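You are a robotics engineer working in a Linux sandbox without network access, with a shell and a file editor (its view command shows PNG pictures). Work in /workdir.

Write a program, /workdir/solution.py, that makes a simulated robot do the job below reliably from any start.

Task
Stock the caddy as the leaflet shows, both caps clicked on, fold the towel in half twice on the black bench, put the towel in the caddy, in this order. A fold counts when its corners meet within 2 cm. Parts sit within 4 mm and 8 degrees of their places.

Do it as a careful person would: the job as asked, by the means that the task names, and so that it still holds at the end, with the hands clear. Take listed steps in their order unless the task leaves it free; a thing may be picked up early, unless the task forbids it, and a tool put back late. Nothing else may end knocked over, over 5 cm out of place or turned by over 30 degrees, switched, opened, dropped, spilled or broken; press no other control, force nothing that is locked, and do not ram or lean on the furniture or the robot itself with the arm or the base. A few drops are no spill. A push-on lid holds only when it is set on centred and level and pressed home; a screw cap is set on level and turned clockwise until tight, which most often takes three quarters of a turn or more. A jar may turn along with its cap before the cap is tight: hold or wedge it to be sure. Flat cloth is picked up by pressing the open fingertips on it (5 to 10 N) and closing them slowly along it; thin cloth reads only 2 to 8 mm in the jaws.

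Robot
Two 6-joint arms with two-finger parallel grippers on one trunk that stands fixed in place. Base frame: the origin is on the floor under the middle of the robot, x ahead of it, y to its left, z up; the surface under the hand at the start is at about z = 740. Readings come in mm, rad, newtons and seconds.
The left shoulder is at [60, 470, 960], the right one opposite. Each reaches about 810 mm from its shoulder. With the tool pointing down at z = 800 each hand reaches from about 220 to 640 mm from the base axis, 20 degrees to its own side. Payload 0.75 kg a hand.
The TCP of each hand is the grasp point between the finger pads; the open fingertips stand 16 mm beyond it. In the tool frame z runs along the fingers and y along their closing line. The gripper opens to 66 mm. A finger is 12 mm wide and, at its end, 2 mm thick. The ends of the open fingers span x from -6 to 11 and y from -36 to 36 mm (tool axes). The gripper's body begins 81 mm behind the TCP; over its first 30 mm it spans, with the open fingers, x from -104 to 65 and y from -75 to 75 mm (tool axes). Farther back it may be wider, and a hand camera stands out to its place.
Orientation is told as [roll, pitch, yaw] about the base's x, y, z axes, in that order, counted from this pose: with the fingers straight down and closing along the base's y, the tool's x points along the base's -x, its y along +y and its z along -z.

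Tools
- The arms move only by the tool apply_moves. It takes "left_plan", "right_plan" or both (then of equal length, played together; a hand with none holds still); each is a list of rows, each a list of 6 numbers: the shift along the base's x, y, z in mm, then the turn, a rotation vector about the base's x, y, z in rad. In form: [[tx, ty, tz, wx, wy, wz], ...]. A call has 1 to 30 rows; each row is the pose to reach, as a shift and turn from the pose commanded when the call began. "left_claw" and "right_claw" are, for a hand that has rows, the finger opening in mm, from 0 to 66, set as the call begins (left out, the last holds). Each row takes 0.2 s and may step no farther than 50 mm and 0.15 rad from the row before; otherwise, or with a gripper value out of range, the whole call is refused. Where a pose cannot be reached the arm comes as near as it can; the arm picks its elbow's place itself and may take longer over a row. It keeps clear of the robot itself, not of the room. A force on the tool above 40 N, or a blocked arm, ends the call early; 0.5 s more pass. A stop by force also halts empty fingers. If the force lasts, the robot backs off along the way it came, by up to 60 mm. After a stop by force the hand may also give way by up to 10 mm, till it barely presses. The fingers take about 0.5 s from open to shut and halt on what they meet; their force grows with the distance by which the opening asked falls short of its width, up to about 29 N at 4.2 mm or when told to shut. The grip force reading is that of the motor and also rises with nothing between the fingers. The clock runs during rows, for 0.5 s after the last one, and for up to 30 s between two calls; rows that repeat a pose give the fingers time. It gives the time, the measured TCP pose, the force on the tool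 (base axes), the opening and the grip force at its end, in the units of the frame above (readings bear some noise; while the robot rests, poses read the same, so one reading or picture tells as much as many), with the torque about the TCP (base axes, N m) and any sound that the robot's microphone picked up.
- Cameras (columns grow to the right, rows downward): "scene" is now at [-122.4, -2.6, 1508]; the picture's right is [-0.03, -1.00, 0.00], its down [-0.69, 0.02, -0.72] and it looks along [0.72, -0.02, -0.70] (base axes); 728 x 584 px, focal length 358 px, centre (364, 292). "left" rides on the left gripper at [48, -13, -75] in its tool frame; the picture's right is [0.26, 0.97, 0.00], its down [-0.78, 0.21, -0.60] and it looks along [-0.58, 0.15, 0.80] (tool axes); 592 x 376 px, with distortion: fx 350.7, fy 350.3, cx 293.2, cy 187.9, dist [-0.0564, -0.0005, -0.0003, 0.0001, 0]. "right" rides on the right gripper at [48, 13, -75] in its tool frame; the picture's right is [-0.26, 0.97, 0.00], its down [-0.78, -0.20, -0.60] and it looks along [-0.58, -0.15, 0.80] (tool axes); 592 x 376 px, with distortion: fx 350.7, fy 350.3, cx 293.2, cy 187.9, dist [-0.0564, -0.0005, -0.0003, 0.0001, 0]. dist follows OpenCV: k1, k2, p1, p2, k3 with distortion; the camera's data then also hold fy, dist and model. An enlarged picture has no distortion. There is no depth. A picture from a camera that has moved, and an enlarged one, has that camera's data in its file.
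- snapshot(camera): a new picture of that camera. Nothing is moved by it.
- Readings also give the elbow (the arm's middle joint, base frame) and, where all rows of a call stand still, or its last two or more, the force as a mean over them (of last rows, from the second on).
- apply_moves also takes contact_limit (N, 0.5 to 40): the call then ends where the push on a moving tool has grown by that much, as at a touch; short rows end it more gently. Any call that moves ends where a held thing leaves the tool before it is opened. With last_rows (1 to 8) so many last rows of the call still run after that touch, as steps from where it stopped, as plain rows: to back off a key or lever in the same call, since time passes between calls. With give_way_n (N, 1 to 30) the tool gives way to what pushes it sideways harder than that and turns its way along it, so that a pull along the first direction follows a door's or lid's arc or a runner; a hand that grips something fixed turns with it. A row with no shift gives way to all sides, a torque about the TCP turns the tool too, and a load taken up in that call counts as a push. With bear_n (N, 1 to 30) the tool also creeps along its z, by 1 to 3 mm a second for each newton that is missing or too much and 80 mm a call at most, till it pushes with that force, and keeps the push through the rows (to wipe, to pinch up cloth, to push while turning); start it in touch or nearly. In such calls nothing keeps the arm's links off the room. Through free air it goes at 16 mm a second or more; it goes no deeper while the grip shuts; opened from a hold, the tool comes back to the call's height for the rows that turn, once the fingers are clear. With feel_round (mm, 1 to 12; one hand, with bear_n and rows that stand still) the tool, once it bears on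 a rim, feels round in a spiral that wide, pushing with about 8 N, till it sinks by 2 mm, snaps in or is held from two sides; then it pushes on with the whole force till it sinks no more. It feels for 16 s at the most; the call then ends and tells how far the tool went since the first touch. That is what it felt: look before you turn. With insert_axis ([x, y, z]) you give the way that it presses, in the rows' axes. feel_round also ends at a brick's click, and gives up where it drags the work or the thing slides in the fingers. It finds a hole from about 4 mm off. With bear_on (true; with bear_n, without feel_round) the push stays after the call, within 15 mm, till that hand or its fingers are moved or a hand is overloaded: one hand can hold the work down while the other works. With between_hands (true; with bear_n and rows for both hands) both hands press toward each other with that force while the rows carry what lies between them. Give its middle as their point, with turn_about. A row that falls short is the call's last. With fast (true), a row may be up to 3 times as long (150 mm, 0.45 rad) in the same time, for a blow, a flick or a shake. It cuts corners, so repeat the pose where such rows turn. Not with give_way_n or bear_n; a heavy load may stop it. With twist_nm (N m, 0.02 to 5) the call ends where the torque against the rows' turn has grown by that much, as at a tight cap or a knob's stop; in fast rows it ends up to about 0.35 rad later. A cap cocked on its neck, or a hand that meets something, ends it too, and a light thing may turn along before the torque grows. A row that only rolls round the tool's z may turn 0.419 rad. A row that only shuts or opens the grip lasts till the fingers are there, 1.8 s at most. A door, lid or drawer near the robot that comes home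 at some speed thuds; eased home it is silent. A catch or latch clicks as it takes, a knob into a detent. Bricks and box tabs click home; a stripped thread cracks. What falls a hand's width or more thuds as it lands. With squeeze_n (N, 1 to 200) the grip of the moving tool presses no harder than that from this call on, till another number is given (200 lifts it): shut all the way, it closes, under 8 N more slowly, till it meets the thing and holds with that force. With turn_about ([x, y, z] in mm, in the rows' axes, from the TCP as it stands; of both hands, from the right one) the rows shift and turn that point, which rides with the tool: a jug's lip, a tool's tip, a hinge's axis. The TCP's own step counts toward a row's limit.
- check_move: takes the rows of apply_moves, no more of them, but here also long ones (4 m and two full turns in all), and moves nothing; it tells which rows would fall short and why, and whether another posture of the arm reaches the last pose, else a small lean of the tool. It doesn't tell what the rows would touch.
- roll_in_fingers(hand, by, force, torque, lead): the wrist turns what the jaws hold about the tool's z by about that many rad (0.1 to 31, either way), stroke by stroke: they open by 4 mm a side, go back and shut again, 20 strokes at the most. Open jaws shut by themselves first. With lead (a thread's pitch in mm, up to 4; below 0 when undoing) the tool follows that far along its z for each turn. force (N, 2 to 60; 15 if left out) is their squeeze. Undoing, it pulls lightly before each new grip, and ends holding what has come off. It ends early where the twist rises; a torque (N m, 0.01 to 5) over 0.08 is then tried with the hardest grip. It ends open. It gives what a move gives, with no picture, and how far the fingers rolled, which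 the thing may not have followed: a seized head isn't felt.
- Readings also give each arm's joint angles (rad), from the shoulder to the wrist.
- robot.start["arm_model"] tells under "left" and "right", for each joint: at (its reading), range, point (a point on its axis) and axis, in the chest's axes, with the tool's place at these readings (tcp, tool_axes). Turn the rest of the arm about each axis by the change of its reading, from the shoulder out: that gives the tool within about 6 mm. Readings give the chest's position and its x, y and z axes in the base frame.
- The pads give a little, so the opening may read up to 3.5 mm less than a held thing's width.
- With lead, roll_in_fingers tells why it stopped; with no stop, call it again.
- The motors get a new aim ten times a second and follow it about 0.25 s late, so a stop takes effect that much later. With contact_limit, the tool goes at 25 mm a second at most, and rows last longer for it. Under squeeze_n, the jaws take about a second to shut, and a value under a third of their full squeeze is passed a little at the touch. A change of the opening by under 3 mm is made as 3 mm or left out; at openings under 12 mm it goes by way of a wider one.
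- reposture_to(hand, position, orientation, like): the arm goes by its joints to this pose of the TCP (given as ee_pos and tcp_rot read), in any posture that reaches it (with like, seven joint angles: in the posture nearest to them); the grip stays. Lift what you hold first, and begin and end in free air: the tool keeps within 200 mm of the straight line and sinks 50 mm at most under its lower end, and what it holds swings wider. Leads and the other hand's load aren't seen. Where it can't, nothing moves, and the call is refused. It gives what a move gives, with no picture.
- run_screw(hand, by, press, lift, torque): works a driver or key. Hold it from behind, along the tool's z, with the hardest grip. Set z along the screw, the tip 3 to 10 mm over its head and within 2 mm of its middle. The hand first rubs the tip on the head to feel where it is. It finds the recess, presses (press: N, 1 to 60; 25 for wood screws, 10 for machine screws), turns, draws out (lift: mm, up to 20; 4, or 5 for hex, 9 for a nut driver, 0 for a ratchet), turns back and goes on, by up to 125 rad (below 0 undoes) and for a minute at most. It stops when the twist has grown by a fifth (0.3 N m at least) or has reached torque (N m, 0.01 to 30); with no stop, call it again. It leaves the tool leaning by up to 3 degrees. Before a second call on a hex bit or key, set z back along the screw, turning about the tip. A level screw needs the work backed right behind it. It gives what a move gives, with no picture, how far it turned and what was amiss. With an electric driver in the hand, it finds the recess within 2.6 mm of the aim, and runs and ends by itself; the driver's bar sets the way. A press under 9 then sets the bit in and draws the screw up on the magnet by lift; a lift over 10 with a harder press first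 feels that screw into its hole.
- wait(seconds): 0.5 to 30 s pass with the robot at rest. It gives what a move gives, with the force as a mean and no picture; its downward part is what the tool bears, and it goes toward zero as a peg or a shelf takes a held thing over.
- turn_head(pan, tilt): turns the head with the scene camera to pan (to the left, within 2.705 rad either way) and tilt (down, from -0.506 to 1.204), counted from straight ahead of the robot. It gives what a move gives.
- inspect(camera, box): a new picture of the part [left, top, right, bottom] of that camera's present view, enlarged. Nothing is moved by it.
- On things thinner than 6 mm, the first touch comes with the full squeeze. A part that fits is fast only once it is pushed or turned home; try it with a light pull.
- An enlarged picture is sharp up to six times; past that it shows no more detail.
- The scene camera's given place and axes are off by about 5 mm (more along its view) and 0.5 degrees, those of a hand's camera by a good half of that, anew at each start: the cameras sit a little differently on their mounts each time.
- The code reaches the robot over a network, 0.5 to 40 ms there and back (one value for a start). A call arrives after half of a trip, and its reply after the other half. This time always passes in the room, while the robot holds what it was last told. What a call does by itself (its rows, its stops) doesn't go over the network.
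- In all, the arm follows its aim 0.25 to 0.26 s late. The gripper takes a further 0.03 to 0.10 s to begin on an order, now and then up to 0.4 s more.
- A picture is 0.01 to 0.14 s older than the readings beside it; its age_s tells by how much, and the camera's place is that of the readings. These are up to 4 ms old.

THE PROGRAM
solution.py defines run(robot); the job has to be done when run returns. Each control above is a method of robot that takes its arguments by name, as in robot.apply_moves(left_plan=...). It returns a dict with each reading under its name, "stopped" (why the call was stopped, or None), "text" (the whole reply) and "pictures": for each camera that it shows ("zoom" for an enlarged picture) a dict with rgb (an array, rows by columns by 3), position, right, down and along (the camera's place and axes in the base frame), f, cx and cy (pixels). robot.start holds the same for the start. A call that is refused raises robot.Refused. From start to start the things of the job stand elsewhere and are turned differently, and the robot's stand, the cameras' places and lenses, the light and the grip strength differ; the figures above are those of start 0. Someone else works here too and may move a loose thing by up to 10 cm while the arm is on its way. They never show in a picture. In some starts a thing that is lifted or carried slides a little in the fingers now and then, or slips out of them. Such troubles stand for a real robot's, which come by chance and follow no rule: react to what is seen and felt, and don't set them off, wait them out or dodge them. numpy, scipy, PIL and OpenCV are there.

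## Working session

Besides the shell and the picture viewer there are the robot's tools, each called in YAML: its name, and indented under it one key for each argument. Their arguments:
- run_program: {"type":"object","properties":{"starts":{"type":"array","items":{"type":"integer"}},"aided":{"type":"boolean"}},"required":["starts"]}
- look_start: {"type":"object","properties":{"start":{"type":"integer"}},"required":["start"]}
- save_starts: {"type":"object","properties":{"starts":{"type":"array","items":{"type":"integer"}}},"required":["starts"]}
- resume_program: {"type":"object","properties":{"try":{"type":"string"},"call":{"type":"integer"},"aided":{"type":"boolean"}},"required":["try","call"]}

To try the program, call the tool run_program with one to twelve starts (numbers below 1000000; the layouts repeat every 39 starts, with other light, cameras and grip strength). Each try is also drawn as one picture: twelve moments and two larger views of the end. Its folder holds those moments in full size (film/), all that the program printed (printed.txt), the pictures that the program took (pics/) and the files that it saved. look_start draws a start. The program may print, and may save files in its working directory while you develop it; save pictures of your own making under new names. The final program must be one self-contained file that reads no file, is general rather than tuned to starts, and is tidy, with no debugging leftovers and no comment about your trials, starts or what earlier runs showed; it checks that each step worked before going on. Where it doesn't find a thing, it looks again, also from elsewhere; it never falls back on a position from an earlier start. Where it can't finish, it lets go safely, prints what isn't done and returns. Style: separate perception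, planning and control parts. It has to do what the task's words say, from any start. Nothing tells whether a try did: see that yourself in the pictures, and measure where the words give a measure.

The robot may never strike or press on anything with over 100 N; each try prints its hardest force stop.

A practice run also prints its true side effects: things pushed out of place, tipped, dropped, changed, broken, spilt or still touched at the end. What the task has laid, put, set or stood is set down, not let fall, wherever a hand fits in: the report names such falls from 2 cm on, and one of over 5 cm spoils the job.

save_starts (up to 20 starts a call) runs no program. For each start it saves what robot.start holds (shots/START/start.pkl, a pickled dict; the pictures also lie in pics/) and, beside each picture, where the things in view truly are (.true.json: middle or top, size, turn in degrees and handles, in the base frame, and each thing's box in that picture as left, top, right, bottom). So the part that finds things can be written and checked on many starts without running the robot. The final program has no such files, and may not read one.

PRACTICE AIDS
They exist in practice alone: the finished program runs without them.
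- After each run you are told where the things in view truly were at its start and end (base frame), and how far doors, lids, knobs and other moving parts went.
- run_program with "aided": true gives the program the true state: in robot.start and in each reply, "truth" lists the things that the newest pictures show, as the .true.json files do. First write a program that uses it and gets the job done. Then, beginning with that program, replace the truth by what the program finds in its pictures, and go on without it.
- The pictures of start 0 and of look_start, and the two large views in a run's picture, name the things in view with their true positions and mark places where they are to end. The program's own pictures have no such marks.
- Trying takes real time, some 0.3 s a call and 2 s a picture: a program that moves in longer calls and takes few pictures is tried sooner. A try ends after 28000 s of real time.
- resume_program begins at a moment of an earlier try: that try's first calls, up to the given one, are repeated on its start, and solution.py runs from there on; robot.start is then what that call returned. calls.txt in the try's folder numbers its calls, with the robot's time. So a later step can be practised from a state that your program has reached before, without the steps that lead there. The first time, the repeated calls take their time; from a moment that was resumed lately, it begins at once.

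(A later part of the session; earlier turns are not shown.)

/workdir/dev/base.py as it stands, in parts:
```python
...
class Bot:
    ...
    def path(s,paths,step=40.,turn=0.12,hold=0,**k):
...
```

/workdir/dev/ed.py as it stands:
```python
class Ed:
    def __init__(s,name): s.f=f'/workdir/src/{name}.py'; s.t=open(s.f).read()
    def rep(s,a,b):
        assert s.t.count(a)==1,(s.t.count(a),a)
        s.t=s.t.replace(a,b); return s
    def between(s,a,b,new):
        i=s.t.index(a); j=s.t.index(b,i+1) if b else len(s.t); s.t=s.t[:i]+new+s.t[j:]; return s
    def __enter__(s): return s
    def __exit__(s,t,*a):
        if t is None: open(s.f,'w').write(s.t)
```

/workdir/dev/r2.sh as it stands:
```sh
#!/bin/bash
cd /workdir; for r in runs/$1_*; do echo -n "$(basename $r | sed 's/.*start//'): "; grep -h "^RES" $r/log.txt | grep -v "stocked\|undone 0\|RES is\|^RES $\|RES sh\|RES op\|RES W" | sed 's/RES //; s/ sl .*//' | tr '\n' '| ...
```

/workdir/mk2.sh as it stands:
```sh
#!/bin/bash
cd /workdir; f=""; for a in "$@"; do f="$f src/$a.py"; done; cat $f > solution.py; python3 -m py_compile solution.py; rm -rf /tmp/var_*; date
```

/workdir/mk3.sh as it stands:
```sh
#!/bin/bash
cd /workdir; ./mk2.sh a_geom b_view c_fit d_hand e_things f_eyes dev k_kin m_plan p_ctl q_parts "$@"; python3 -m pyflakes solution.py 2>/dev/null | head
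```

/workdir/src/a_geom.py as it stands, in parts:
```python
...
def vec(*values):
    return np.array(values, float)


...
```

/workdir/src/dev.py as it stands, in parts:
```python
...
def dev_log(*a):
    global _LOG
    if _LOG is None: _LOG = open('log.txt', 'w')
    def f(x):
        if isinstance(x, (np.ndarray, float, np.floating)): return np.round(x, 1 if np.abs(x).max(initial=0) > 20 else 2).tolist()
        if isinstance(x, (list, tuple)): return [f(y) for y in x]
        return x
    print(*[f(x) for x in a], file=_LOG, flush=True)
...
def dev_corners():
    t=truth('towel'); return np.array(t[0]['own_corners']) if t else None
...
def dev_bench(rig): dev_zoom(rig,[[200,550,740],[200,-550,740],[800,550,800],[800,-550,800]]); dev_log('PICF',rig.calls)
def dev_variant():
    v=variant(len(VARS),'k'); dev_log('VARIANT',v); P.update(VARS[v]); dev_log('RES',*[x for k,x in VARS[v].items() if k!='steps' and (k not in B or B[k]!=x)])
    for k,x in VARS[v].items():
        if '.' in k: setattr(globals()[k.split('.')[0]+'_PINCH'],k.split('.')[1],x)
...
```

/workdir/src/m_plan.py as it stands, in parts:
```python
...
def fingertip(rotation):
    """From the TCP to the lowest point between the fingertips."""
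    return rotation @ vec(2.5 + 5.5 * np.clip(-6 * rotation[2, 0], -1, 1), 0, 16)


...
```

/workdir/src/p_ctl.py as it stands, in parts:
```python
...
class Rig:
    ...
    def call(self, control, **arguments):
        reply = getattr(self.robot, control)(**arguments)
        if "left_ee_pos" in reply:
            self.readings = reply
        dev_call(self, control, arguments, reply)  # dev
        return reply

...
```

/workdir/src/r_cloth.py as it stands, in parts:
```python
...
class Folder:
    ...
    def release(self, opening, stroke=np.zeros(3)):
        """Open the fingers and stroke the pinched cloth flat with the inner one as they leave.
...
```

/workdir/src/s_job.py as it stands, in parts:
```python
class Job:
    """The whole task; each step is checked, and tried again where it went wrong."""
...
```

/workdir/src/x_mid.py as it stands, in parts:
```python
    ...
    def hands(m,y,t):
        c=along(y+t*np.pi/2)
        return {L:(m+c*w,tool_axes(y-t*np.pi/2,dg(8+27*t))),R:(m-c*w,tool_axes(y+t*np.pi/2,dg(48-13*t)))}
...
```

```bash
cd /workdir && cat src/q_parts.py
```

```text
DOWN = [0.0, 0.0, -1.0]
PARK = vec(340, 480, 1030)
PADS = vec(2, 0, 9)
HAND_SLACK = (0.04, 8, 6)

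# Where the left hand looks out for a lost part: x, y and its turn from straight outward. The right one mirrors them.
LOOKOUTS = [(270, 500, -1.7), (270, 420, 0), (260, 270, 2.35), (290, 190, 0), (470, 420, 0), (450, 170, 0), (600, 330, 0)]


class Held:
    """A part in the jaws: its kind, its pose in the tool frame, and how much too high the arm read it."""

    def __init__(self, kind, pose, bias):
        self.kind, self.pose, self.bias = kind, pose, bias
        self.first_axis = pose.axes[:, 2]

    @property
    def pivot(self):
        """How far the part has turned in the jaws since it was gripped."""
        return norm(self.pose.axes[:, 2] - self.first_axis)

    def tcp(self, foot, rotation):
        return foot - rotation @ self.pose.origin

    def upright(self, rotation):
        """These tool axes, tilted so that the part stands upright."""
        return turn_between(rotation @ self.pose.axes[:, 2], UP) @ rotation


class Hands:
    """Taking parts up and setting them down, guided by the hand cameras."""

    def __init__(self, rig, eyes):
        self.rig, self.eyes = rig, eyes

    def rise(self, arm, level):
        """Waypoints that lift the fingertips to a level, if they are below it."""
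        position, rotation = arm.pose()
        short = level - (position + fingertip(rotation))[2]
        if short <= 0:
            return []
        position = position + short * UP
        slack = max(0.0, arm.chain.stretch(position, rotation) - 0.96) * arm.chain.length
        return [(position - slack * along(arm.chain.outward(position)), rotation)]

    def park(self, *arms):
        paths = {arm: self.rise(arm, BENCH + 125) + [(PARK * [1, SIDES[arm.side], 1], TOOL_DOWN)] for arm in arms}
        for arm, path in paths.items():
            if norm(arm.pose()[0] - path[-1][0]) > 25:
                self.rig.travel({arm: path})
            self.rig.anchor(arm, unflip=True)

    def go_over(self, arm, position, rotation, level, **options):
        """Go to a pose from above, the fingertips at this level or higher on the way."""
        over = at_height(position, max(position[2], level - fingertip(rotation)[2]))
        self.rig.travel({arm: self.rise(arm, level) + [(over, rotation), (position, rotation)]}, **options)

    def choose(self, arm, grasps, foot):
        """The first grasp that the robot can take up without meeting itself."""
        for grasp in grasps[:12]:
            poses = [(grasp.tcp(foot, rise), grasp.rotation) for rise in (grasp.hover, 0)]
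            if foot[0] > STAND_FRONT + 130 or self.rig.can_reach(arm, poses):
                return grasp
        raise Failure("there is no clear way to grip it")

    def look(self, arm, part):
        """The hand camera's view; for a part on the bare bench, without the towel, which may hide some of it."""
        view = self.eyes.hand(arm)
        if part.on_bench:
            hide_towel(view)
        return view

    def sight(self, view, part, guess, spans):
        """The foot of a part near a guess, or None. A standing part's seeming tilt is the hand's, and is taken out."""
        sighting = fit_part(view, part.kind, Pose(guess, part.rest), spans, HAND_SLACK)
        dev_part("sight", None, sighting, guess)  # dev
        pivot = sighting.pose(part.kind.tips * UP) if part.fallen else view.tool(PADS)
        return sighting.aligned(part.rest[:, 2], pivot) if sighting.sure else None

    def find_below(self, arm, part, foot):
        """The foot of the part nearest to where it is expected."""
        view = self.look(arm, part)
        leeway = 3 + 18 * (1 - view.tool.axes[2, 2] ** 2)
        guesses = [foot] + [other.foot for other in find_parts(view, part.kind, lambda point: foot[2])]
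        for guess in sorted(guesses, key=lambda guess: norm(guess - foot)):
            found = self.sight(view, part, guess, (24, 24, leeway + 1))
            if found is not None and norm(found - foot) < 130:
                return at_height(found, foot[2] + np.clip(found[2] - foot[2], -leeway, leeway))
        raise NotThere(f"the {part.kind.name} is not where it was")

    def reach_for(self, arm, part, plan, level):
        """Bring the open hand to rest just over a part, following it if it is moved."""
        kind, seen, foot = part.kind, part.foot, arm.offset(part.foot)
        for _ in range(5):
            planned = foot
            grasp = self.choose(arm, plan(seen, foot), foot)
            dev_log("grasp", arm.side, kind.name, seen, "yaw", grasp.yaw, "lean", grasp.lean, "shift", grasp.shift)  # dev
            self.go_over(arm, grasp.tcp(foot, grasp.hover), grasp.rotation, level, **{f"{arm.side}_claw": grasp.opening})
            foot = self.find_below(arm, part, foot)
            for _ in range(6):
                if norm(foot - planned) > 32 or grasp.stretch(arm.chain, foot) > FULL_STRETCH + 0.002:
                    break
                self.rig.travel({arm: [(grasp.tcp(foot, grasp.near), grasp.rotation)]}, 120)
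                self.rig.settle({arm: (grasp.tcp(foot, grasp.near), grasp.rotation)}, 2.5, 2)
                before, foot = foot, self.find_below(arm, part, foot)
                if norm((foot - before)[:2]) < 3.5:
                    return grasp, foot
            if norm(foot - planned) > 32:
                seen = seen + (foot - planned) * [1, 1, 0]
        raise Failure(f"the {kind.name} does not keep still")

    def grip(self, arm, part, plan, level):
        """Shut the fingers on a part; plan(foot as seen, foot as read) gives the grasps to choose from."""
        kind = part.kind
        grasp, foot = self.reach_for(arm, part, plan, level)
        for _ in range(3):
            self.rig.travel({arm: [(grasp.tcp(foot), grasp.rotation)]}, 80)
            self.rig.settle({arm: (grasp.tcp(foot), grasp.rotation)}, 2.0, 1)
            self.rig.relax(arm)
            foot = self.sight(self.look(arm, part), part, foot, (20, 20, 4))
            if foot is None or norm(grasp.tcp(foot) - arm.pose()[0]) > 14:
                raise Failure(f"the {kind.name} moved away from the fingers")
            miss = grasp.tcp(foot) - arm.pose()[0]
            dev_log("miss", miss)  # dev
            if norm(miss[:2]) < 3 and abs(miss[2]) < 2:
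                break
        if abs(grasp.lean) < 0.35 and part.by_scene and not part.fallen:
            arm.offset.learn(part.foot, foot)
        self.rig.claw([arm], 0, squeeze_n=200)
        if not -9 < arm.opening - kind.width < 4:
            self.rig.claw([arm], grasp.opening)
            raise Failure(f"the fingers did not close on the {kind.name}")
        in_hand = Pose(*arm.pose()).inverse() @ Pose(foot, part.rest)
        arm.held = Held(kind, in_hand.shifted([0, -in_hand(kind.tips * UP)[1], 0]), foot[2] - part.foot[2])
        return grasp

    def check_hold(self, arm, view):
        """See how the part now sits in the jaws."""
        held = arm.held
        if arm.opening < held.kind.width - 12:
            raise Failure(f"the {held.kind.name} slipped from the fingers")
        for pivot in (0.0, 0.3, -0.3, 0.6, -0.6):
            guess = view.tool @ held.pose.turned(turn([0, pivot, 0]), PADS)
            sighting = fit_part(view, held.kind, guess, (8, 2, 10), (0.06, 4, 4))
            dev_held(arm, view, sighting)  # dev
            if sighting.sure:
                held.pose = view.tool.inverse() @ sighting.pose
                break
        return view.tool @ held.pose

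    def carry(self, arm, goal, rotation, obstacles):
        """Lift the held part and carry it, as low as may be, to over a goal."""
        held, tool = arm.held, Pose(*arm.pose())
        foot = tool(held.pose.origin)
        level = plan_carry(held.kind, (foot, tool), (goal, Pose(held.tcp(goal, rotation), rotation)), obstacles)
        dev_log("carry at", level - BENCH)  # dev
        self.rig.travel({arm: [(held.tcp(at_height(foot, level), tool.axes), tool.axes),
                               (held.tcp(at_height(goal, level), rotation), rotation)]}, 180)

    def set_down(self, arm, spot, rotation):
        """Stand the held part on the spot below, without pressing on it, and let go; gives where it stands."""
        held = arm.held
        self.check_hold(arm, self.eyes.hand(arm))
        if (Pose(*arm.pose()) @ held.pose).tilt > 0.12:
            rotation = held.upright(rotation)
        level = spot[2] + held.bias + np.median([1.0] + arm.sinking)
        height = held.tcp(at_height(spot, level + held.kind.gap), rotation)[2]
        self.rig.sink(arm, max(height, level + 4 - fingertip(rotation)[2]), rotation)
        self.rig.relax(arm)
        dev_log("drop from", held.kind.name, dev_near(held.kind, spot), "over", round(arm.pose()[0][2] - held.tcp(at_height(spot, level + held.kind.gap), rotation)[2], 1), arm.sinking)  # dev
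        return self.let_go(arm)

    def let_go(self, arm, skew=np.eye(3)):
        """Open the fingers, centre them about the part and draw them off it; gives where it stands."""
        held, arm.held = arm.held, None
        kind = held.kind
        position, rotation = arm.pose()
        guess = Pose(position + skew @ rotation @ held.pose.origin)
        self.rig.claw([arm], min(66, kind.width + 16))
        view = self.eyes.hand(arm, skew)
        sighting = fit_part(view, kind, guess, (8, 8, 6), HAND_SLACK)
        dev_part("let go", arm, sighting, guess.origin)  # dev
        foot = sighting.foot if sighting.sure else guess.origin
        position = view.tool.origin + view.tool.axes[:, 1] * view.tool.inverse()(foot + kind.tips * UP)[1]
        back = rotation[:, 2] / rotation[2, 2] * 0.5 + UP * 0.5
        clear = foot[2] + kind.solid.height + 12 - (position + fingertip(rotation))[2]
        self.rig.travel({arm: [(position + 2 * UP, rotation), (position + max(clear, 15) * back, rotation)]}, 80)
        self.rig.anchor(arm)
        return foot if sighting.sure else None


class Stocker:
    """Fills the caddy's seats."""

    def __init__(self, rig, eyes, hands):
        self.rig, self.eyes, self.hands = rig, eyes, hands
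        self.filled, self.tried, self.clicked = [], set(), set()
        self.caddy = self.towel = self.arm = self.helper = None
        self.parts, self.candidates, self.patches = [], {}, {}
        self.skew = self.mistaken = None
        self.caddy_read = self.caddy_then = None

    # ---- looking over the bench

    def bench_view(self):
        return self.eyes.scene(vec(STAND_FRONT, -600, BENCH), vec(860, 600, BENCH + 60))

    def find_caddy(self, view):
        """The caddy's pose as the scene camera sees it."""
        guesses = guess_caddy(view)
        if guesses:
            close = self.eyes.around(guesses[0](38 * along(0)), 190, 100)
            guesses += [self.caddy] * (self.caddy is not None)
            best = max((fit_caddy(close, self.filled, guess, THICK_PEG / 4, 24, (0.002, 0.06, 10, 0.1))
                        for guess in guesses), key=lambda sighting: sighting.quality, default=None)
            dev_caddy("scene caddy", best)  # dev
            if best and best.quality > 0.5:
                return best.pose
        raise Failure("the caddy is not to be seen")

    def ground(self, point):
        """The height that a part at this point stands on; None where no part can be."""
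        x, y, _ = self.caddy.inverse()(point)
        if min(arm.chain.least_lean(point) for arm in self.rig.arms.values()) > 1.15 or point[0] < STAND_FRONT:
            return None
        if abs(x) < TRAY_HALF[0] and abs(y) < TRAY_HALF[1]:
            return BENCH + TRAY_FLOOR
        if 0 < x < 200 and abs(y) < 108:
            return BENCH + RIM
        if x > 270 and abs(y) < 300:
            return None
        return self.towel.top if self.towel.depth(point, bridged=True) > 9 else BENCH

    def hide_filled(self, view, caddy):
        for seat in self.filled:
            hide_part(view, seat.kind, Pose(caddy(seat.foot)))

    def survey(self):
        """Find the caddy, the towel and the loose parts."""
        self.hands.park(*self.rig.arms.values())
        view = self.bench_view()
        self.towel, self.caddy = Towel(view), self.find_caddy(view)
        self.arm, self.helper = sorted(self.rig.arms.values(), key=lambda arm: norm(arm.chain.shoulder - self.caddy.origin))
        self.hide_filled(view, self.caddy)
        wanted = [seat.kind for seat in LEAFLET if seat not in self.filled]
        self.candidates = {kind: find_parts(view, kind, self.ground) for kind in set(wanted)}
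        self.patches = {kind: patches(view, kind) for kind in set(wanted)}
        self.parts = [part for kind, found in self.candidates.items() for part in found[:wanted.count(kind)]]
        dev_log("survey", *[x for p in self.parts for x in (p.kind.name, p.foot, p.quality)])  # dev

    def pick_out(self, kind):
        """The part of this kind to take next, seen from close; and that view."""
        likely = sorted((part for part in self.parts if part.kind is kind), key=lambda part: self.arm.chain.least_lean(part.foot))
        for rough in likely + [other for other in self.candidates[kind][:5] if other not in likely]:
            view = self.eyes.around(rough.foot, 85)
            part = self.standing(view, rough)
            mistaken = self.mistaken if self.mistaken and norm(self.mistaken.middle - rough.middle) < 30 else None
            if mistaken and not mistaken.fallen:
                part = self.lying(view, kind, rough.middle, 0.38, propped=True) or part
            elif not mistaken and part.share < 0.8 and kind.tall:
                part = self.lying(view, kind, rough.middle, max(part.quality + 0.15, 0.38)) or part
            if part.sure or part.quality > 0.35:
                self.parts = [other for other in self.parts if other is not rough]
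                return part, view
        for middle in [middle for middle in self.patches[kind] if self.ground(middle) is not None][:5]:
            view = self.eyes.around(at_height(middle, BENCH), 85)
            part = self.lying(view, kind, middle, 0.38, propped=True)
            if part:
                self.parts = [other for other in self.parts if other.kind is not kind]
                return part, view
        part = self.search(kind)
        return part, self.eyes.around(part.foot, 85)

    def standing(self, view, rough):
        """The part that stands near a rough sighting; it may be propped on the towel's edge, or partly under it."""
        kind, depth = rough.kind, self.towel.depth
        part = fit_part(view, kind, rough.pose, (10, 10, 0), (0.01, 8, 0.1))
        dev_part("scene", None, part, rough.foot)  # dev
        at_edge = -30 < depth(part.foot) < 25
        if part.share < 0.8:
            loose = fit_part(view, kind, part.pose, (10, 10, 0), (0.1, 8, 10))
            dev_part("scene, loose", None, loose, rough.foot)  # dev
            if loose.share > 0.85 and not loose.fallen:
                propped = at_edge and depth(part.foot + 100 * loose.pose.axes[:, 2]) < depth(part.foot) - 6
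< truncated lines 285-358 >
...                       obstacles.clearance(part_points(part.kind, part.foot + 55 * way))))
        free = min(ways, key=lambda way: edge.depth(part.foot + solid.radius * way))
        grasp, foot = self.hands.reach_for(arm, part, plan, BENCH + 76)
        over = foot + (7 if solid.core else 10) * free + (solid.height + 10) * UP - fingertip(grasp.rotation)
        down = over - (20 if solid.core else 14) * UP
        self.rig.travel({arm: [(over + 8 * UP, grasp.rotation)]}, 60, **{f"{arm.side}_claw": 0.0})
        self.rig.settle({arm: (over, grasp.rotation)})
        self.rig.travel({arm: [(down, grasp.rotation), (down + (55 + solid.core / 2) * way, grasp.rotation)]}, 40)
        self.hands.park(arm)

    def pass_on(self, part):
        """The far hand stands the part on the towel, where the other one can take it."""
        arm = self.helper
        onward = Relay(arm, self.arm, self.towel, self.obstacles()).cost
        grasp = self.hands.grip(arm, part, self.planner(arm, part.kind, onward, self.towel), BENCH + 76)
        relay = Relay(arm, self.arm, self.towel, self.obstacles())
        spot = relay.spot(grasp.lean)
        goal = at_height(arm.offset(spot), spot[2])
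        rotation = tool_axes(arm.chain.outward(goal), grasp.lean)
        dev_log("relay", goal, "lean", grasp.lean)  # dev
        self.hands.carry(arm, goal, rotation, self.obstacles())
        expected = goal[2] + arm.held.bias
        stood = self.hands.set_down(arm, goal, rotation)
        self.hands.park(arm)
        if stood is None:
            return
        arm.sinking.append(stood[2] - expected)
        if abs(grasp.lean) < 0.35:
            seen = fit_part(self.eyes.around(spot, 85), part.kind, Pose(spot), (24, 24, 0), (0.01, 8, 0.1))
            dev_part("scene", None, seen, spot)  # dev
            if seen.sure:
                arm.offset.learn(seen.foot, stood)

    def stand_up(self, part):
        """Take a fallen part across its axis, turn it upright and stand it on the towel."""
        kind, obstacles, options = part.kind, self.obstacles(), []
        for arm in self.rig.arms.values():
            relay = Relay(arm, self.arm, self.towel, obstacles)
            places = plan_standing(arm, kind, relay.handy(), obstacles)
            for end in [part] + [part.reversed()] * bool(kind.solid.core):
                grasps = plan_side_grasps(arm.chain, kind, end.pose, obstacles, places)
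                options += [(grasp.cost, arm, end, places) for grasp in grasps[:1]]
        if not options:
            raise Failure(f"the fallen {kind.name} is out of reach")
        _, arm, part, places = min(options, key=lambda option: option[0])

        def plan(seen, foot):
            return plan_side_grasps(arm.chain, kind, Pose(foot, part.rest), self.obstacles().shift(foot - seen), places)

        spot, rotation = places[self.hands.grip(arm, part, plan, BENCH + 125).lean]
        goal = at_height(arm.offset(spot), spot[2])
        dev_log("stand at", goal, rotation[:, 2])  # dev
        self.rig.travel({arm: [(arm.pose()[0] + 25 * UP, arm.pose()[1])]}, 100)
        self.hands.carry(arm, goal, rotation, obstacles)
        self.hands.set_down(arm, goal, rotation)
        self.hands.park(arm)

    # ---- putting a part on its seat

    def inspect(self):
        """Look at the caddy with the empty hand, to learn how that hand is turned and where it reads the caddy."""
        arm = self.arm
        guess = self.caddy_by_arm()
        for back, height in ((70, 148), (45, 175), (100, 165)):
            position = guess(at_height(THICK_PEG - [back, 0, 0], height))
            rotation = tool_axes(arm.chain.outward(position), max(0.1, arm.chain.least_lean(position)))
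            self.hands.go_over(arm, position, rotation, BENCH + 125, **{f"{arm.side}_claw": 66.0})
            view = self.eyes.hand(arm)
            sighting = refit_caddy(view, self.filled, guess)
            dev_caddy("hand caddy", sighting, guess)  # dev
            if sighting.share > 0.72:
                break
        else:
            raise Failure("the hand camera does not make out the caddy")
        self.skew = turn(heading(self.caddy.axes[:, 0]) * UP) @ sighting.pose.axes.T
        self.caddy_read, self.caddy_then = sighting.pose.turned(self.skew, view.tool.origin), self.caddy
        arm.offset.learn(self.caddy.origin, self.caddy_read.origin)
        dev_log("skew", np.degrees(turn_of(self.skew)), "caddy", self.caddy_read.origin)  # dev
        self.hands.park(arm)

    def track_caddy(self):
        """Follow the caddy with the scene camera, past the hand."""
        view = self.eyes.around(self.caddy(38 * along(0)), 230, 100)
        for span in (12, 110):
            sighting = fit_caddy(view, self.filled, self.caddy, THICK_PEG / 4, span, (0.002, 0.05, 10, 0.1))
            dev_caddy("track", sighting)  # dev
            if sighting.share > 0.52 and sighting.contrast > 0.75:
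                self.caddy = sighting.pose
                return
        self.caddy = self.find_caddy(self.bench_view())

    def caddy_by_arm(self):
        """The caddy's pose in the stocking arm's readings."""
        if self.caddy_read is None:
            return Pose(self.arm.offset(self.caddy.origin), self.caddy.axes)
        shift = self.caddy(THICK_PEG) - self.caddy_then(THICK_PEG)
        swing = wrap(heading(self.caddy.axes[:, 0]) - heading(self.caddy_then.axes[:, 0]))
        if norm(shift[:2]) < 2 and abs(swing) < 0.015:
            return self.caddy_read
        return self.caddy_read.turned(turn(swing * UP), self.caddy_read(THICK_PEG)).shifted(shift * [1, 1, 0])

    def aim_at(self, seat, caddy, height, rotation):
        """The pose, as the arm reads it, that holds the part upright at this height over its seat."""
        rotation = self.arm.held.upright(rotation)
        return self.arm.held.tcp(caddy(at_height(seat.aim(rotation), height)), rotation), self.skew.T @ rotation

    def rise_over(self, seat, caddy, rotation):
        """Lift the held part straight up, till it is clear of its seat."""
        position, axes = self.arm.pose()
        height = self.aim_at(seat, caddy, seat.top + 16, rotation)[0][2]
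        self.rig.travel({self.arm: [(at_height(position, height), axes)]}, 60)
        self.rig.anchor(self.arm)

    def caddy_below(self, view, seat, guess):
        """The caddy's pose in the hand camera's view. Far from its known place, it has to show well."""
        known, pivot = self.caddy_by_arm(), at_height(seat.foot, seat.top)
        wide, close = (fit_caddy(view, self.filled, start, pivot, span, (0.004, 0.02, 4, 1.5))
                       for start, span in ((guess, 8), (known, 0)))
        for sighting in (wide, close):
            dev_caddy("above", sighting, known)  # dev
            near = norm((sighting.pose(pivot) - known(pivot))[:2]) < 5
            clear = sighting.share * sighting.seen > 85 or sighting.contrast > close.contrast + 0.1
            if sighting.share > 0.53 and (near or clear):
                return sighting.pose
        self.track_caddy()
        return self.caddy_by_arm()

    def line_up(self, seat, rotation):
        """Bring the held part over its seat by the hand camera; gives the caddy's pose."""
        arm, caddy = self.arm, self.caddy_by_arm()
        for attempt in range(4):
            target = self.aim_at(seat, caddy, seat.top + 7, rotation)
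            self.rig.travel({arm: [target]}, 100)
            self.rig.settle({arm: target}, 1.0, 3)
            view = self.eyes.hand(arm, self.skew)
            part = self.hands.check_hold(arm, view)
            hide_part(view, seat.kind, part)
            dev_dump("lu", view=view, filled=self.filled, seat=seat, caddy=caddy, prior=self.caddy_by_arm(), part=part)  # dev
            caddy = self.caddy_below(view, seat, caddy)
            miss = caddy.inverse()(part.origin) - seat.aim(arm.held.upright(rotation))
            dev_log("line up miss", miss, "tilt", np.degrees(part.tilt)); dev_true(seat)  # dev
            if norm(miss[:2]) > 12:
                self.rise_over(seat, caddy, rotation)
            elif norm(miss[:2]) < 1.3 and part.tilt < 0.04:
                break
        return caddy

    def held_pose(self):
        return self.hands.check_hold(self.arm, self.eyes.hand(self.arm, self.skew))

    def lower(self, seat, caddy, rotation):
        """Slide the part down onto its seat, feeling for the way where it catches; tells whether it got there."""
        arm = self.arm
        for height in sorted({max(seat.foot[2] - 1, seat.top - depth) for depth in (9, 17, 99)}, reverse=True):
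            position, axes = self.aim_at(seat, caddy, height, rotation)
            if position[2] > arm.pose()[0][2]:
                continue
            self.rig.move(arm, position, axes, speed=50)
            lag = arm.pose()[0] - position
            dev_log("lower", height, "lag", lag)  # dev
            if lag[2] > 5.5:
                before = arm.pose()[0]
                self.rig.stay([arm], 4, bear_n=8, insert_axis=DOWN, feel_round=5)
                if before[2] - arm.pose()[0][2] < 1.5 or self.held_pose().tilt > 0.12:
                    return False
                caddy = caddy.shifted((arm.pose()[0] - position) * [1, 1, 0])
        part = self.held_pose()
        dev_log("lowered", caddy.inverse()(part.origin) - seat.foot, part.tilt)  # dev
        return part.tilt < 0.12 and caddy.inverse()(part.origin)[2] < seat.foot[2] + 9

    def click_on(self, seat, caddy, rotation):
        """Set a cap on its stud, feeling for it where it catches, and press it home; tells whether it clicked.

        The cap comes down in stages from higher up, so that the joints' friction has turned before it meets the stud.
        """
        arm = self.arm
        for height in (14, 7, 2, -5):
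            position, axes = self.aim_at(seat, caddy, seat.top + height, rotation)
            said = self.rig.move(arm, position, axes, speed=40)["text"]
            dev_log("CAP stage", height, arm.pose()[0] - position)  # dev
        if arm.pose()[0][2] > position[2] + 2.2 and self.held_pose().tilt < 0.09:
            said = self.rig.stay([arm], 4, bear_n=8, insert_axis=DOWN, feel_round=3)["text"]
            dev_log("CAP felt", arm.pose()[0] - position)  # dev
        for force in (16, 24):
            off = arm.pose()[0] - position
            if "snap" not in said and -9 < off[2] < 2.5 and norm(off[:2]) < 6:
                said = self.rig.stay([arm], 4, bear_n=force, insert_axis=DOWN, feel_round=2)["text"]
                dev_log("CAP pressed", force, arm.pose()[0] - position)  # dev
        dev_log("CAP end", "snap" in said)  # dev
        if "snap" in said:
            self.clicked.add(seat)
        return seat in self.clicked

    def press_home(self, seat):
        """Press a cap that lies on its stud with the shut fingers."""
        arm = self.arm
        top = self.caddy_by_arm()(seat.foot + CAP.solid.height * UP)
        rotation = tool_axes(arm.chain.outward(top), max(0.0, arm.chain.least_lean(top + 30 * UP)))
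        over = top - fingertip(rotation) + 10 * UP
        self.hands.go_over(arm, over, rotation, BENCH + 135, **{f"{arm.side}_claw": 0.0})
        self.rig.settle({arm: (over, rotation)})
        self.rig.stay([arm], 12, bear_n=22, insert_axis=DOWN)
        self.hands.park(arm)

    def put_in(self, seat, part):
        arm = self.arm
        clear = seat.top + max(16.0, 0.8 * seat.kind.slide)
        place = self.caddy(at_height(seat.foot, clear))
        least = max(arm.chain.least_lean(place), arm.chain.least_lean(self.caddy(seat.foot) + 15 * UP)) + 0.06
        plan = self.planner(arm, seat.kind, lambda lean: 0.0 if lean >= least else np.inf, self.towel)
        grasp = self.hands.grip(arm, part, plan, BENCH + (76 if part.foot[1] * SIDES[arm.side] < 150 else 125))
        rotation = tool_axes(arm.chain.outward(place), grasp.lean)
        before = self.caddy_by_arm()(at_height(seat.foot - [85, 0, 0], RIM))
        self.hands.carry(arm, before, rotation, self.obstacles())
        self.hands.check_hold(arm, self.eyes.hand(arm))
        self.track_caddy()
        before = self.caddy_by_arm()(at_height(seat.foot - [70, 0, 0], clear))
        self.rig.travel({arm: [(arm.held.tcp(before, rotation), rotation),
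                               self.aim_at(seat, self.caddy_by_arm(), clear, rotation)]}, 150)
        self.tried.add(seat)
        for _ in range(4):
            if (self.click_on if seat.kind is CAP else self.lower)(seat, self.line_up(seat, rotation), rotation):
                break
            self.rise_over(seat, self.caddy_by_arm(), rotation)
            self.held_pose()
            if arm.held.pivot > 0.3:
                raise Failure(f"the {seat.kind.name} has turned in the fingers")
            self.track_caddy()
        else:
            raise Failure(f"the {seat.kind.name} does not go on")
        self.hands.let_go(arm, self.skew)
        dev_true(seat)  # dev

    def is_seated(self, seat):
        foot = self.caddy(seat.foot)
        sighting = fit_part(self.eyes.around(foot, 70, 80), seat.kind, Pose(foot), (2, 2, 10), (0.03, 1.5, 4))
        miss = sighting.foot - foot
        dev_log("seated", seat.kind.name[:3], miss, np.degrees(sighting.pose.tilt), sighting.share, sighting.contrast)  # dev
        return sighting.quality > 0.2 and norm(miss[:2]) < 6 and abs(miss[2]) < 6

    def put_aside(self, arm):
        """Stand a part that is still held where it can be taken again."""
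        if arm.held is None or arm.opening < arm.held.kind.width - 12:
            arm.held = None
            return
        lean = float(np.arccos(-arm.pose()[1][2, 2]))
        spot = Relay(arm, self.arm, self.towel, self.obstacles()).spot(lean)
        self.caddy_read = None
        goal = at_height(arm.offset(spot), spot[2])
        rotation = tool_axes(arm.chain.outward(goal), lean)
        self.hands.carry(arm, goal, rotation, self.obstacles())
        self.hands.set_down(arm, goal, rotation)

    def advance(self, seat):
        """One step toward filling a seat."""
        self.survey()
        if self.caddy_read is None:
            self.inspect()
        if seat in self.tried and self.is_seated(seat):
            if seat.kind is CAP and seat not in self.clicked:
                self.press_home(seat)
                self.clicked.add(seat)
            else:
                self.filled.append(seat)
            return
        self.clicked.discard(seat)
        part, view = self.pick_out(seat.kind)
        self.mistaken = None
        try:
            if part.fallen:
                self.stand_up(part)
            elif self.is_covered(part, view):
                self.uncover(part, view)
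            elif self.arm.chain.least_lean(part.foot + 10 * UP) > 0.55:
                self.pass_on(part)
            else:
                self.put_in(seat, part)
        except NotThere:
            self.mistaken = part
            raise
```

```bash
cd /workdir && cat src/x_r.py; sed -n '/^ # 44/,/^ # 66/p' runs/082_start1/log.txt | cut -c1-260; grep -h "RES op" runs/0[67]*/log.txt runs/08*/log.txt | awk 'NF==4{print $3; print $4}' | sort -n | head -30 | tr '\n' ' '
```

```text
def run(robot):
    dev_variant()
    job=Job(robot); st=job.stocker; rig=job.rig
    rig.call('snapshot',camera='scene'); t=truth('caddy','top')
    if t:
        Pc=Pose(at_height(t[0]['top'],740),turn(np.radians(t[0]['yaw']+90)*UP))
        for seat in LEAFLET:
            f,_=dev_near(seat.kind,Pc(seat.foot))
            if f is not None and norm(f-Pc(seat.foot))<6: st.filled.append(seat)
    else: st.filled=LEAFLET[:P.get('filled',1)]
    job.keep_at(job.prepare, lambda: job.folder.known, 2)
    for seat in [s for s in LEAFLET if s not in st.filled][:P.get('seats',1)]:
        if not job.keep_at(lambda: st.advance(seat), lambda: seat in st.filled, 5): break
    job.free_hands()
 # 44 66.9 apply L [418.9, 152.6, 762.2] F [0.7, -2.1, 2.9] op 54.0 R [407.3, -203.8, 763.5] F [0.7, -0.3, 1.8] op 54.0  
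 # 45 68.4 apply L [418.9, 152.9, 759.9] F [-0.8, 1.4, 8.1] op 53.7 R [407.7, -203.8, 759.7] F [-2.1, -2.2, 8.2] op 54.0 {'bear_n': 3.0, 'insert_axis': [0.0, 0.0, -1.0]} 
pressed [-0.58, -0.97, -3.1] [2.74, 1.44, -3.3]
 # 46 74.0 apply L [421.3, 153.2, 762.3] F [0.9, -1.0, 6.1] op 2.7 R [407.4, -201.7, 760.0] F [-3.6, -3.4, 6.4] op 8.7 {'squeeze_n': 6, 'bear_n': 3.0, 'insert_axis': [0.0, 0.0, -1.0], 'left_claw': 0.0, 'right_claw': 0.0} 
 # 47 74.9 apply L [421.3, 153.2, 762.4] F [1.4, -1.2, 6.5] op 2.7 R [407.4, -201.7, 760.1] F [-2.7, -3.5, 6.1] op 8.4 {'left_claw': 0.0, 'right_claw': 0.0, 'squeeze_n': 200, 'bear_n': 3.0, 'insert_axis': [0.0, 0.0, -1.0]} 
 # 48 76.5 apply L [416.2, 154.3, 781.1] F [0.0, -1.7, -4.5] op 2.4 R [403.4, -203.2, 779.7] F [-0.8, 1.5, -5.6] op 4.2  
RES op 2.4 4.2
 # 49 77.2 repos L [421.9, 151.1, 786.9] F [2.4, -2.6, -5.1] op 2.4 {'hand': 'left'} 
 # 50 78.0 repos R [407.7, -200.6, 783.7] F [-0.8, 0.7, -4.4] op 4.2 {'hand': 'right'} 
 # 51 82.4 apply L [591.7, 332.0, 905.2] F [0.8, -1.0, 3.8] op 2.4 R [590.6, -26.3, 904.2] F [-11.3, -13.1, 0.7] op 4.2  
 # 52 86.9 apply L [365.2, 332.7, 759.4] F [2.9, -1.6, 3.8] op 2.4 R [366.0, -27.0, 760.2] F [2.4, 3.5, 1.5] op 4.5  
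 # 53 88.5 apply R [367.1, -27.2, 761.5] F [-0.1, -3.6, 2.3] op 23.1 {'right_claw': 24.0} 
 # 54 90.2 apply R [330.8, -76.0, 785.2] F [2.9, 8.8, -5.1] op 23.7  
 # 55 91.5 apply R [331.4, -77.2, 818.9] F [1.6, 4.2, -4.4] op 59.7 {'right_claw': 60.0} 
 # 56 92.6 apply L [363.5, 333.6, 758.7] F [2.0, 0.4, -0.8] op 24.0 {'left_claw': 24.0} 
 # 57 94.4 apply L [330.4, 382.4, 784.5] F [1.6, -2.9, -7.5] op 24.3  
 # 58 95.7 apply L [330.2, 382.6, 819.9] F [1.9, -1.1, -6.1] op 60.3 {'left_claw': 60.0} 
 # 59 101.0 apply R [339.1, -479.5, 1029.8] F [-6.2, 0.5, -3.6] op 59.7  
 # 60 106.4 apply L [339.5, 480.5, 1030.0] F [-6.1, -0.1, -4.7] op 60.3  
towel [422.7, 574.7, 752.0] 589.7 209.3 0.4 corners [597.3, 822.4] [297.4, 308.2] [434.8, 332.2] [614.3, 801.3] true [[243.0, 529.0, 920.0], [441.0, 351.0, 743.0], [441.0, 338.0, 746.0], [254.0, 524.0, 909.0]]
RES is 590 209
RES FAIL 62 the towel measures 590 by 209 mm
PICF 63
track [352.0, -377.9, 740.0] yaw 0.0 tilt 0.1 q 0.93 1.0 538 true [360.0, -375.0, 744.0] -90.0
towel [422.6, 575.2, 752.0] 591.0 209.4 0.4 corners [598.5, 823.0] [297.1, 308.1] [434.4, 332.1] [615.5, 798.1] true [[243.0, 528.0, 921.0], [441.0, 351.0, 743.0], [441.0, 338.0, 746.0], [253.0, 523.0, 910.0]]
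RES FAIL 66 the towel's edge is not where it should be
PICF 67
0.0 0.0 2.4 3.2 3.4 3.5 3.5 3.6 3.6 3.7 3.8 3.8 3.8 3.8 3.8 3.8 3.8 3.8 3.8 3.8 3.8 3.8 3.8 3.9 3.9 3.9 3.9 3.9 3.9 3.9 
```

```bash
cd /workdir && cat src/p_ctl.py src/f_eyes.py; cat runs/082_start1/calls.txt | sed -n 44,56p | cut -c1-200
```

```text
# ======================================================================
# Control
# ======================================================================

class Arm:
    """One arm's state: what it reads and what it was told."""

    def __init__(self, rig, side):
        self.rig, self.side = rig, side
        self.chain = Chain(rig.readings, side)
        self.aim = None
        self.aim_known = False
        self.offset = Offset()
        self.held = None
        self.sinking = []

    def read(self, name):
        return self.rig.readings[f"{self.side}_{name}"]

    @property
    def opening(self):
        return self.read("opening")

    def pose(self):
        rotation = Rotation.from_euler("xyz", self.read("tcp_rot")).as_matrix() @ TOOL_DOWN
        return np.array(self.read("ee_pos"), float), rotation

    def joints(self):
        return self.chain.inverse(*self.pose(), np.array(self.read("joint angles"))[Chain.MOVING])

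    def guess_aim(self, pushing=0.0):
        """Reckon the commanded pose anew, after the robot changed it by itself."""
        position = self.pose()[0]
        joints = self.joints() - self.chain.trailing(position)[0]
        position, rotation, _ = self.chain.forward(joints)
        self.aim, self.aim_known = (position - pushing * UP, rotation), False

    def aims_for(self, poses, push=1.0):
        """Commands that bring the tool through these poses despite sag and, by the share push, friction."""
        joints = self.joints()
        sag, band = self.chain.trailing(self.pose()[0])
        lag = joints - self.chain.inverse(*self.aim, joints)
        drag = np.clip((sag - lag) / band, -1, 1)
        rest = lag - (sag - band * drag)
        aims = []
        for position, rotation in poses:
            target = self.chain.inverse(position, rotation, joints)
            drag = np.clip(drag + (target - joints) / 0.003, -1, 1)
            if self.aim_known:
                rest = rest * np.exp(-np.abs(target - joints) / 0.05)
            sag, band = self.chain.trailing(position)
            aims.append(self.chain.forward(target - (sag - push * band * drag) - rest)[:2])
            joints = target
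        return aims


class Rig:
    """The robot's controls, in absolute poses."""

    def __init__(self, robot):
        self.robot, self.readings = robot, robot.start
        self.calls = 0  # dev
        self.arms = {side: Arm(self, side) for side in SIDES}
        self.left, self.right = self.arms["left"], self.arms["right"]
        for arm in self.arms.values():
            arm.guess_aim()

    def call(self, control, **arguments):
        reply = getattr(self.robot, control)(**arguments)
        if "left_ee_pos" in reply:
            self.readings = reply
        dev_call(self, control, arguments, reply)  # dev
        return reply

    def anchor(self, arm, unflip=False):
        """Make the commanded pose known again, and turn a flipped wrist back if told to. The hand must be in free air."""
        joints = list(arm.read("joint angles"))
        if unflip and joints[5] < 0:
            joints[4:] = 0.0, -joints[5], joints[0]
        elif arm.aim_known:
            return
        position, rotation = arm.aim
        angles = Rotation.from_matrix(rotation @ TOOL_DOWN).as_euler("xyz")
        try:
            reply = self.call("reposture_to", hand=arm.side, position=position.tolist(),
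                              orientation=angles.tolist(), like=joints)
            arm.aim_known = not reply["stopped"]
        except self.robot.Refused:
            dev_log("RES REFUSED", joints)  # dev
            pass

    def can_reach(self, arm, poses):
        rows = [np.r_[position - arm.aim[0], turn_of(rotation @ arm.aim[1].T)].tolist() for position, rotation in poses]
        reply = self.call("check_move", **{f"{arm.side}_plan": rows})
        dev_log("check", reply["text"][:200])  # dev
        return "fall short" not in reply["text"]

    def send(self, aims, **options):
        """Play commanded poses, a list for each arm, in calls of 30 rows at the most."""
        count = len(next(iter(aims.values())))
        for first in range(0, count, 30):
            plans = {}
            for arm, poses in aims.items():
                plans[f"{arm.side}_plan"] = [
                    np.r_[position - arm.aim[0], turn_of(rotation @ arm.aim[1].T)].tolist()
                    for position, rotation in poses[first:first + 30]]
            reply = self.call("apply_moves", **plans, **options)
            for arm, poses in aims.items():
                arm.aim = poses[min(first + 30, count) - 1]
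                if reply["stopped"]:
                    arm.aim, arm.aim_known = arm.pose(), False
                elif "bear_n" in options or f"{arm.side} hand out of reach" in reply["text"]:
                    arm.guess_aim(options.get("bear_n", 0.0))
            if reply["stopped"] or not all(arm.aim is poses[min(first + 30, count) - 1] for arm, poses in aims.items()):
                break
        return reply

    def follow(self, paths, speed=150.0, **options):
        """Move one or both tools through waypoints, starting and ending gently."""
        routes = {arm: [arm.pose()] + list(path) for arm, path in paths.items()}
        lengths = np.max([[max(norm(b[0] - a[0]), 270 * norm(turn_of(b[1] @ a[1].T)), 1e-3)
                           for a, b in zip(route, route[1:])] for route in routes.values()], axis=0)
        marks = np.r_[0, np.cumsum(lengths)]
        stations, done = [], 0.0
        while done < marks[-1]:
            done = min(marks[-1], done + min(0.2 * speed, 8 + done, 4 + 0.5 * (marks[-1] - done)))
            stations.append(done)
        aims = {}
        for arm, route in routes.items():
            poses = []
            for station in stations:
                i = min(np.searchsorted(marks, station) - 1, len(lengths) - 1)
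                share, (p, r), (q, s) = (station - marks[i]) / lengths[i], route[i], route[i + 1]
                poses.append((p + share * (q - p), turn(share * turn_of(s @ r.T)) @ r))
            aims[arm] = arm.aims_for(poses)
        return self.send(split_long_steps(aims), **options)

    def travel(self, paths, speed=240.0, **options):
        """Follow waypoints through free air."""
        reply = self.follow(paths, speed, **options)
        if reply["stopped"]:
            raise Failure(f"a move was cut short ({reply['stopped']})")

    def move(self, arm, position, rotation=None, **options):
        rotation = arm.pose()[1] if rotation is None else rotation
        return self.follow({arm: [(position, rotation)]}, **options)

    def settle(self, targets, within=1.5, tries=4):
        """Nudge the tools till their readings are at the targets; tells the error left."""
        for attempt in range(tries + 1):
            errors = {arm: max(norm(p - arm.pose()[0]), 100 * norm(turn_of(r @ arm.pose()[1].T)))
                      for arm, (p, r) in targets.items()}
            astray = {arm: [targets[arm]] for arm in targets if errors[arm] > within}
            if not astray or attempt == tries:
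                break
            self.travel(astray)
        dev_log("settled", attempt, list(errors.values()))  # dev
        return max(errors.values())

    def sink(self, arm, height, rotation):
        """Lower the TCP straight down to a height, in steps that cannot overshoot it."""
        position = arm.pose()[0]
        self.travel({arm: [(at_height(position, min(position[2], height + 7)), rotation)]}, 80)
        for _ in range(3):
            short = arm.pose()[0][2] - height
            if short > 2:
                self.send({arm: [(arm.aim[0] - min(short - 1, 8) * UP, arm.aim[1])]})

    def relax(self, arm):
        """Take the push off the joints, so that the tool creeps no farther."""
        self.send(split_long_steps({arm: arm.aims_for([arm.pose()], push=0.0)}))

    def stay(self, arms, rows=1, **options):
        return self.send({arm: [arm.aim] * rows for arm in arms}, **options)

    def claw(self, arms, opening, rows=1, **options):
        return self.stay(arms, rows, **{f"{arm.side}_claw": float(opening) for arm in arms}, **options)


def split_long_steps(aims):
    """Put in rows wherever a step between commanded poses is too long for one row."""
    result = {arm: [] for arm in aims}
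    last = {arm: arm.aim for arm in aims}
    for row in zip(*aims.values()):
        steps = {arm: (p - last[arm][0], turn_of(r @ last[arm][1].T)) for arm, (p, r) in zip(aims, row)}
        count = 1 + int(max(max(norm(shift) / 48, norm(w) / 0.14) for shift, w in steps.values()))
        for arm, (shift, w) in steps.items():
            p, r = last[arm]
            result[arm] += [(p + shift * k / count, turn(w * k / count) @ r) for k in range(1, count + 1)]
            last[arm] = result[arm][-1]
    return result


class Eyes:
    """The three cameras, with their colour casts and the hand cameras' mounting errors taken out."""

    def __init__(self, rig):
        self.rig = rig
        self.whole = View(self.picture("scene"))
        self.balance = {side: np.ones(3) for side in SIDES}
        self.balance["scene"] = grey_balance(self.whole.rgb[::3, ::3].reshape(-1, 3))
        self.mounts = {}

    def calibrate(self, arm, bare):
        """Learn a hand camera's colour cast from bare spots of the bench."""
        view = self.hand(arm)
        pixels = view.project(bare)
        pixels = pixels[view.shows(pixels) & (view.sample(view.hidden, pixels[:, None])[:, 0] == 0)]
        if len(pixels) > 20:
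            self.balance[arm.side] = self.balance[arm.side] * grey_balance(view.sample(view.rgb, pixels[:, None])[:, 0])
        dev_log("balance", arm.side, len(pixels), self.balance[arm.side])  # dev

    def picture(self, camera):
        return self.rig.call("snapshot", camera=camera)["pictures"][camera]

    def scene(self, low, high):
        """The scene camera's view of the box between two corners, enlarged."""
        corners = [(x, y, z) for x in (low[0], high[0]) for y in (low[1], high[1]) for z in (low[2], high[2])]
        pixels = self.whole.project(corners)
        first = np.clip(pixels.min(0), 0, self.whole.size - 40)
        last = np.clip(pixels.max(0), first + 40, self.whole.size)
        picture = self.rig.call("inspect", camera="scene", box=[int(v) for v in (*first, *last)])["pictures"]["zoom"]
        view = View(picture, self.balance["scene"])
        hide_stand(view)
        return view

    def around(self, point, half, height=60.0):
        return self.scene(point - [half, half, 0], point + [half, half, height])

    def hand(self, arm, skew=np.eye(3)):
        """A hand camera's view, the fingers blanked; skew is how the hand is turned from its reading."""
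        view = View(self.picture(arm.side), self.balance[arm.side])
        position, rotation = arm.pose()
        read, view.tool = Pose(position, rotation), Pose(position, skew @ rotation)
        if self.mounts.get(arm) is None:
            self.mounts[arm] = find_mount(view, read, arm.opening)
            dev_log("mount", arm.side, self.mounts[arm] and self.mounts[arm].origin)  # dev
        fix = view.tool @ (self.mounts[arm] or Pose(np.zeros(3))).inverse() @ read.inverse()
        view.eye, view.axes = fix(view.eye), fix.axes @ view.axes
        hide_fingers(view, view.tool, arm.opening)
        return view


class Offset:
    """How far an arm's readings lie from the scene camera's, learned where both have seen a part."""

    def __init__(self):
        self.places, self.shifts = [], []

    def learn(self, seen, read):
        if norm(read - seen) < 45:
            self.places.append(seen)
            self.shifts.append(read - seen)

    def __call__(self, point):
        """A point of the scene camera's, as the arm reads it."""
        if not self.places:
            return point
        shifts = np.array(self.shifts)
        usual = np.linalg.norm(shifts - np.median(shifts, 0), axis=1) < 16
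        if not usual.any():
            return point
        places = np.vstack([np.array(self.places)[usual], point])
        kinship = 100 + 64 * np.exp(-np.square(places[:, None] - places).sum(2) / (2 * 350.0 ** 2))
        return point + kinship[-1, :-1] @ np.linalg.solve(kinship[:-1, :-1] + 2 * np.eye(usual.sum()), shifts[usual])


44 66.9 s apply_moves
45 68.4 s apply_moves
46 74.0 s apply_moves
47 74.9 s apply_moves
48 76.5 s apply_moves
49 77.2 s reposture_to
50 78.0 s reposture_to
51 82.4 s apply_moves
52 86.9 s apply_moves
53 88.5 s apply_moves
54 90.2 s apply_moves
55 91.5 s apply_moves
56 92.6 s apply_moves
```

```bash
cd /workdir && cat > src/x_v.py <<'E'
B={}
VARS=[{}]
E
cat > src/x_h.py <<'E'
def run(robot):
    dev_variant()
    job=Job(robot); rig=job.rig; f=job.folder
    f.holding=[rig.left,rig.right]
    rig.call('snapshot',camera='left')
    job.hands.park=lambda *a: None
    f.release(24, vec(-22,0,0))
    rig.call('snapshot',camera='left')
    dev_bench(rig)
    dev_log('RES', dev_corners())
E
./mk3.sh r_cloth x_v s_job x_h
```

```text
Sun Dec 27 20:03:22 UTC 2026
```

resume_program:
  try: "082_start1"
  call: 52
  aided: true

```text
start 1: the program ran to its end; ended at 96 s after 11 calls; force stops 0; side effects: none; picture: runs/083_start1/film.png
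truly, at the start (base frame, mm): round brush middle [244.0, 275.0, 768.0], turned 168.0 degrees; red tape roll middle [540.0, 407.0, 749.0], turned -113.0 degrees; blue tape roll middle [335.0, 242.0, 749.0], turned -109.0 degrees; waste bag roll middle [310.0, 405.0, 770.0], turned 28.0 degrees; peg cap middle [614.0, 235.0, 748.0], turned -56.0 degrees; peg cap middle [620.0, 350.0, 748.0], turned 21.0 degrees; towel middle [419.0, -24.0, 743.0], its own corners [[274.0, 190.0, 743.0], [261.0, -212.0, 743.0], [557.0, -231.0, 743.0], [571.0, 170.0, 743.0]], 100% lying open; black bench top [514.0, -30.0, 740.0], turned 0.0 degrees; caddy top [360.0, -375.0, 744.0], turned -90.0 degrees; caddy middle [398.0, -375.0, 790.0], turned -90.0 degrees
truly, at the end (base frame, mm): round brush middle [244.0, 275.0, 768.0], turned 168.0 degrees; red tape roll middle [408.0, 516.0, 749.0], turned -113.0 degrees; blue tape roll middle [463.0, 515.0, 749.0], turned -109.0 degrees; waste bag roll middle [342.0, 513.0, 770.0], turned 28.0 degrees; peg cap middle [614.0, 235.0, 748.0], turned -56.0 degrees; peg cap middle [620.0, 350.0, 748.0], turned 21.0 degrees; towel middle [415.0, 160.0, 746.0], its own corners [[448.0, 379.0, 743.0], [502.0, -17.0, 743.0], [502.0, -30.0, 746.0], [456.0, 365.0, 749.0]], 52% lying open; black bench top [514.0, -30.0, 740.0], turned 0.0 degrees; caddy middle [398.0, -375.0, 790.0], turned -90.0 degrees
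```

```bash
cd /workdir && python3 - <<'P'
import sys
sys.path.insert(0,'dev')
from ed import Ed
with Ed('r_cloth') as e:
    e.rep('''        dev_log("RES op", *[arm.opening for arm in arms])  # dev
''','''        dev_log("RES op", *[arm.opening for arm in arms])  # dev
        self.holding.sort(key=lambda arm: arm.opening > SCANT_PINCH)
''')
    e.rep('''P = {}  # dev''','''SCANT_PINCH = 3.3
P = {}  # dev''')
    e.rep('''        Of two hands, the one that pinched up more goes first, past the towel's edge: the other keeps
        the towel from coming along if it has caught on a fingertip.''','''        Of two hands, the one with a scant pinch, or else the fuller one, goes first, past the towel's edge:
        the other keeps the towel from coming along if it has caught on a fingertip.''')
P
./mk3.sh r_cloth x_v s_job; cat dev/r3.sh
```

```text
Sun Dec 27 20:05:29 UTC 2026
#!/bin/bash
cd /workdir; dev/r2.sh $1; for r in runs/$1_*; do echo -n "$(basename $r | sed 's/.*start//'):"; grep -h "^CAP \(felt\|end\)" $r/log.txt | sed 's/CAP felt.*/f/; s/CAP end True/T/; s/CAP end False/F/' | tr -d '\n'; echo -n ' '; done; echo; date
```

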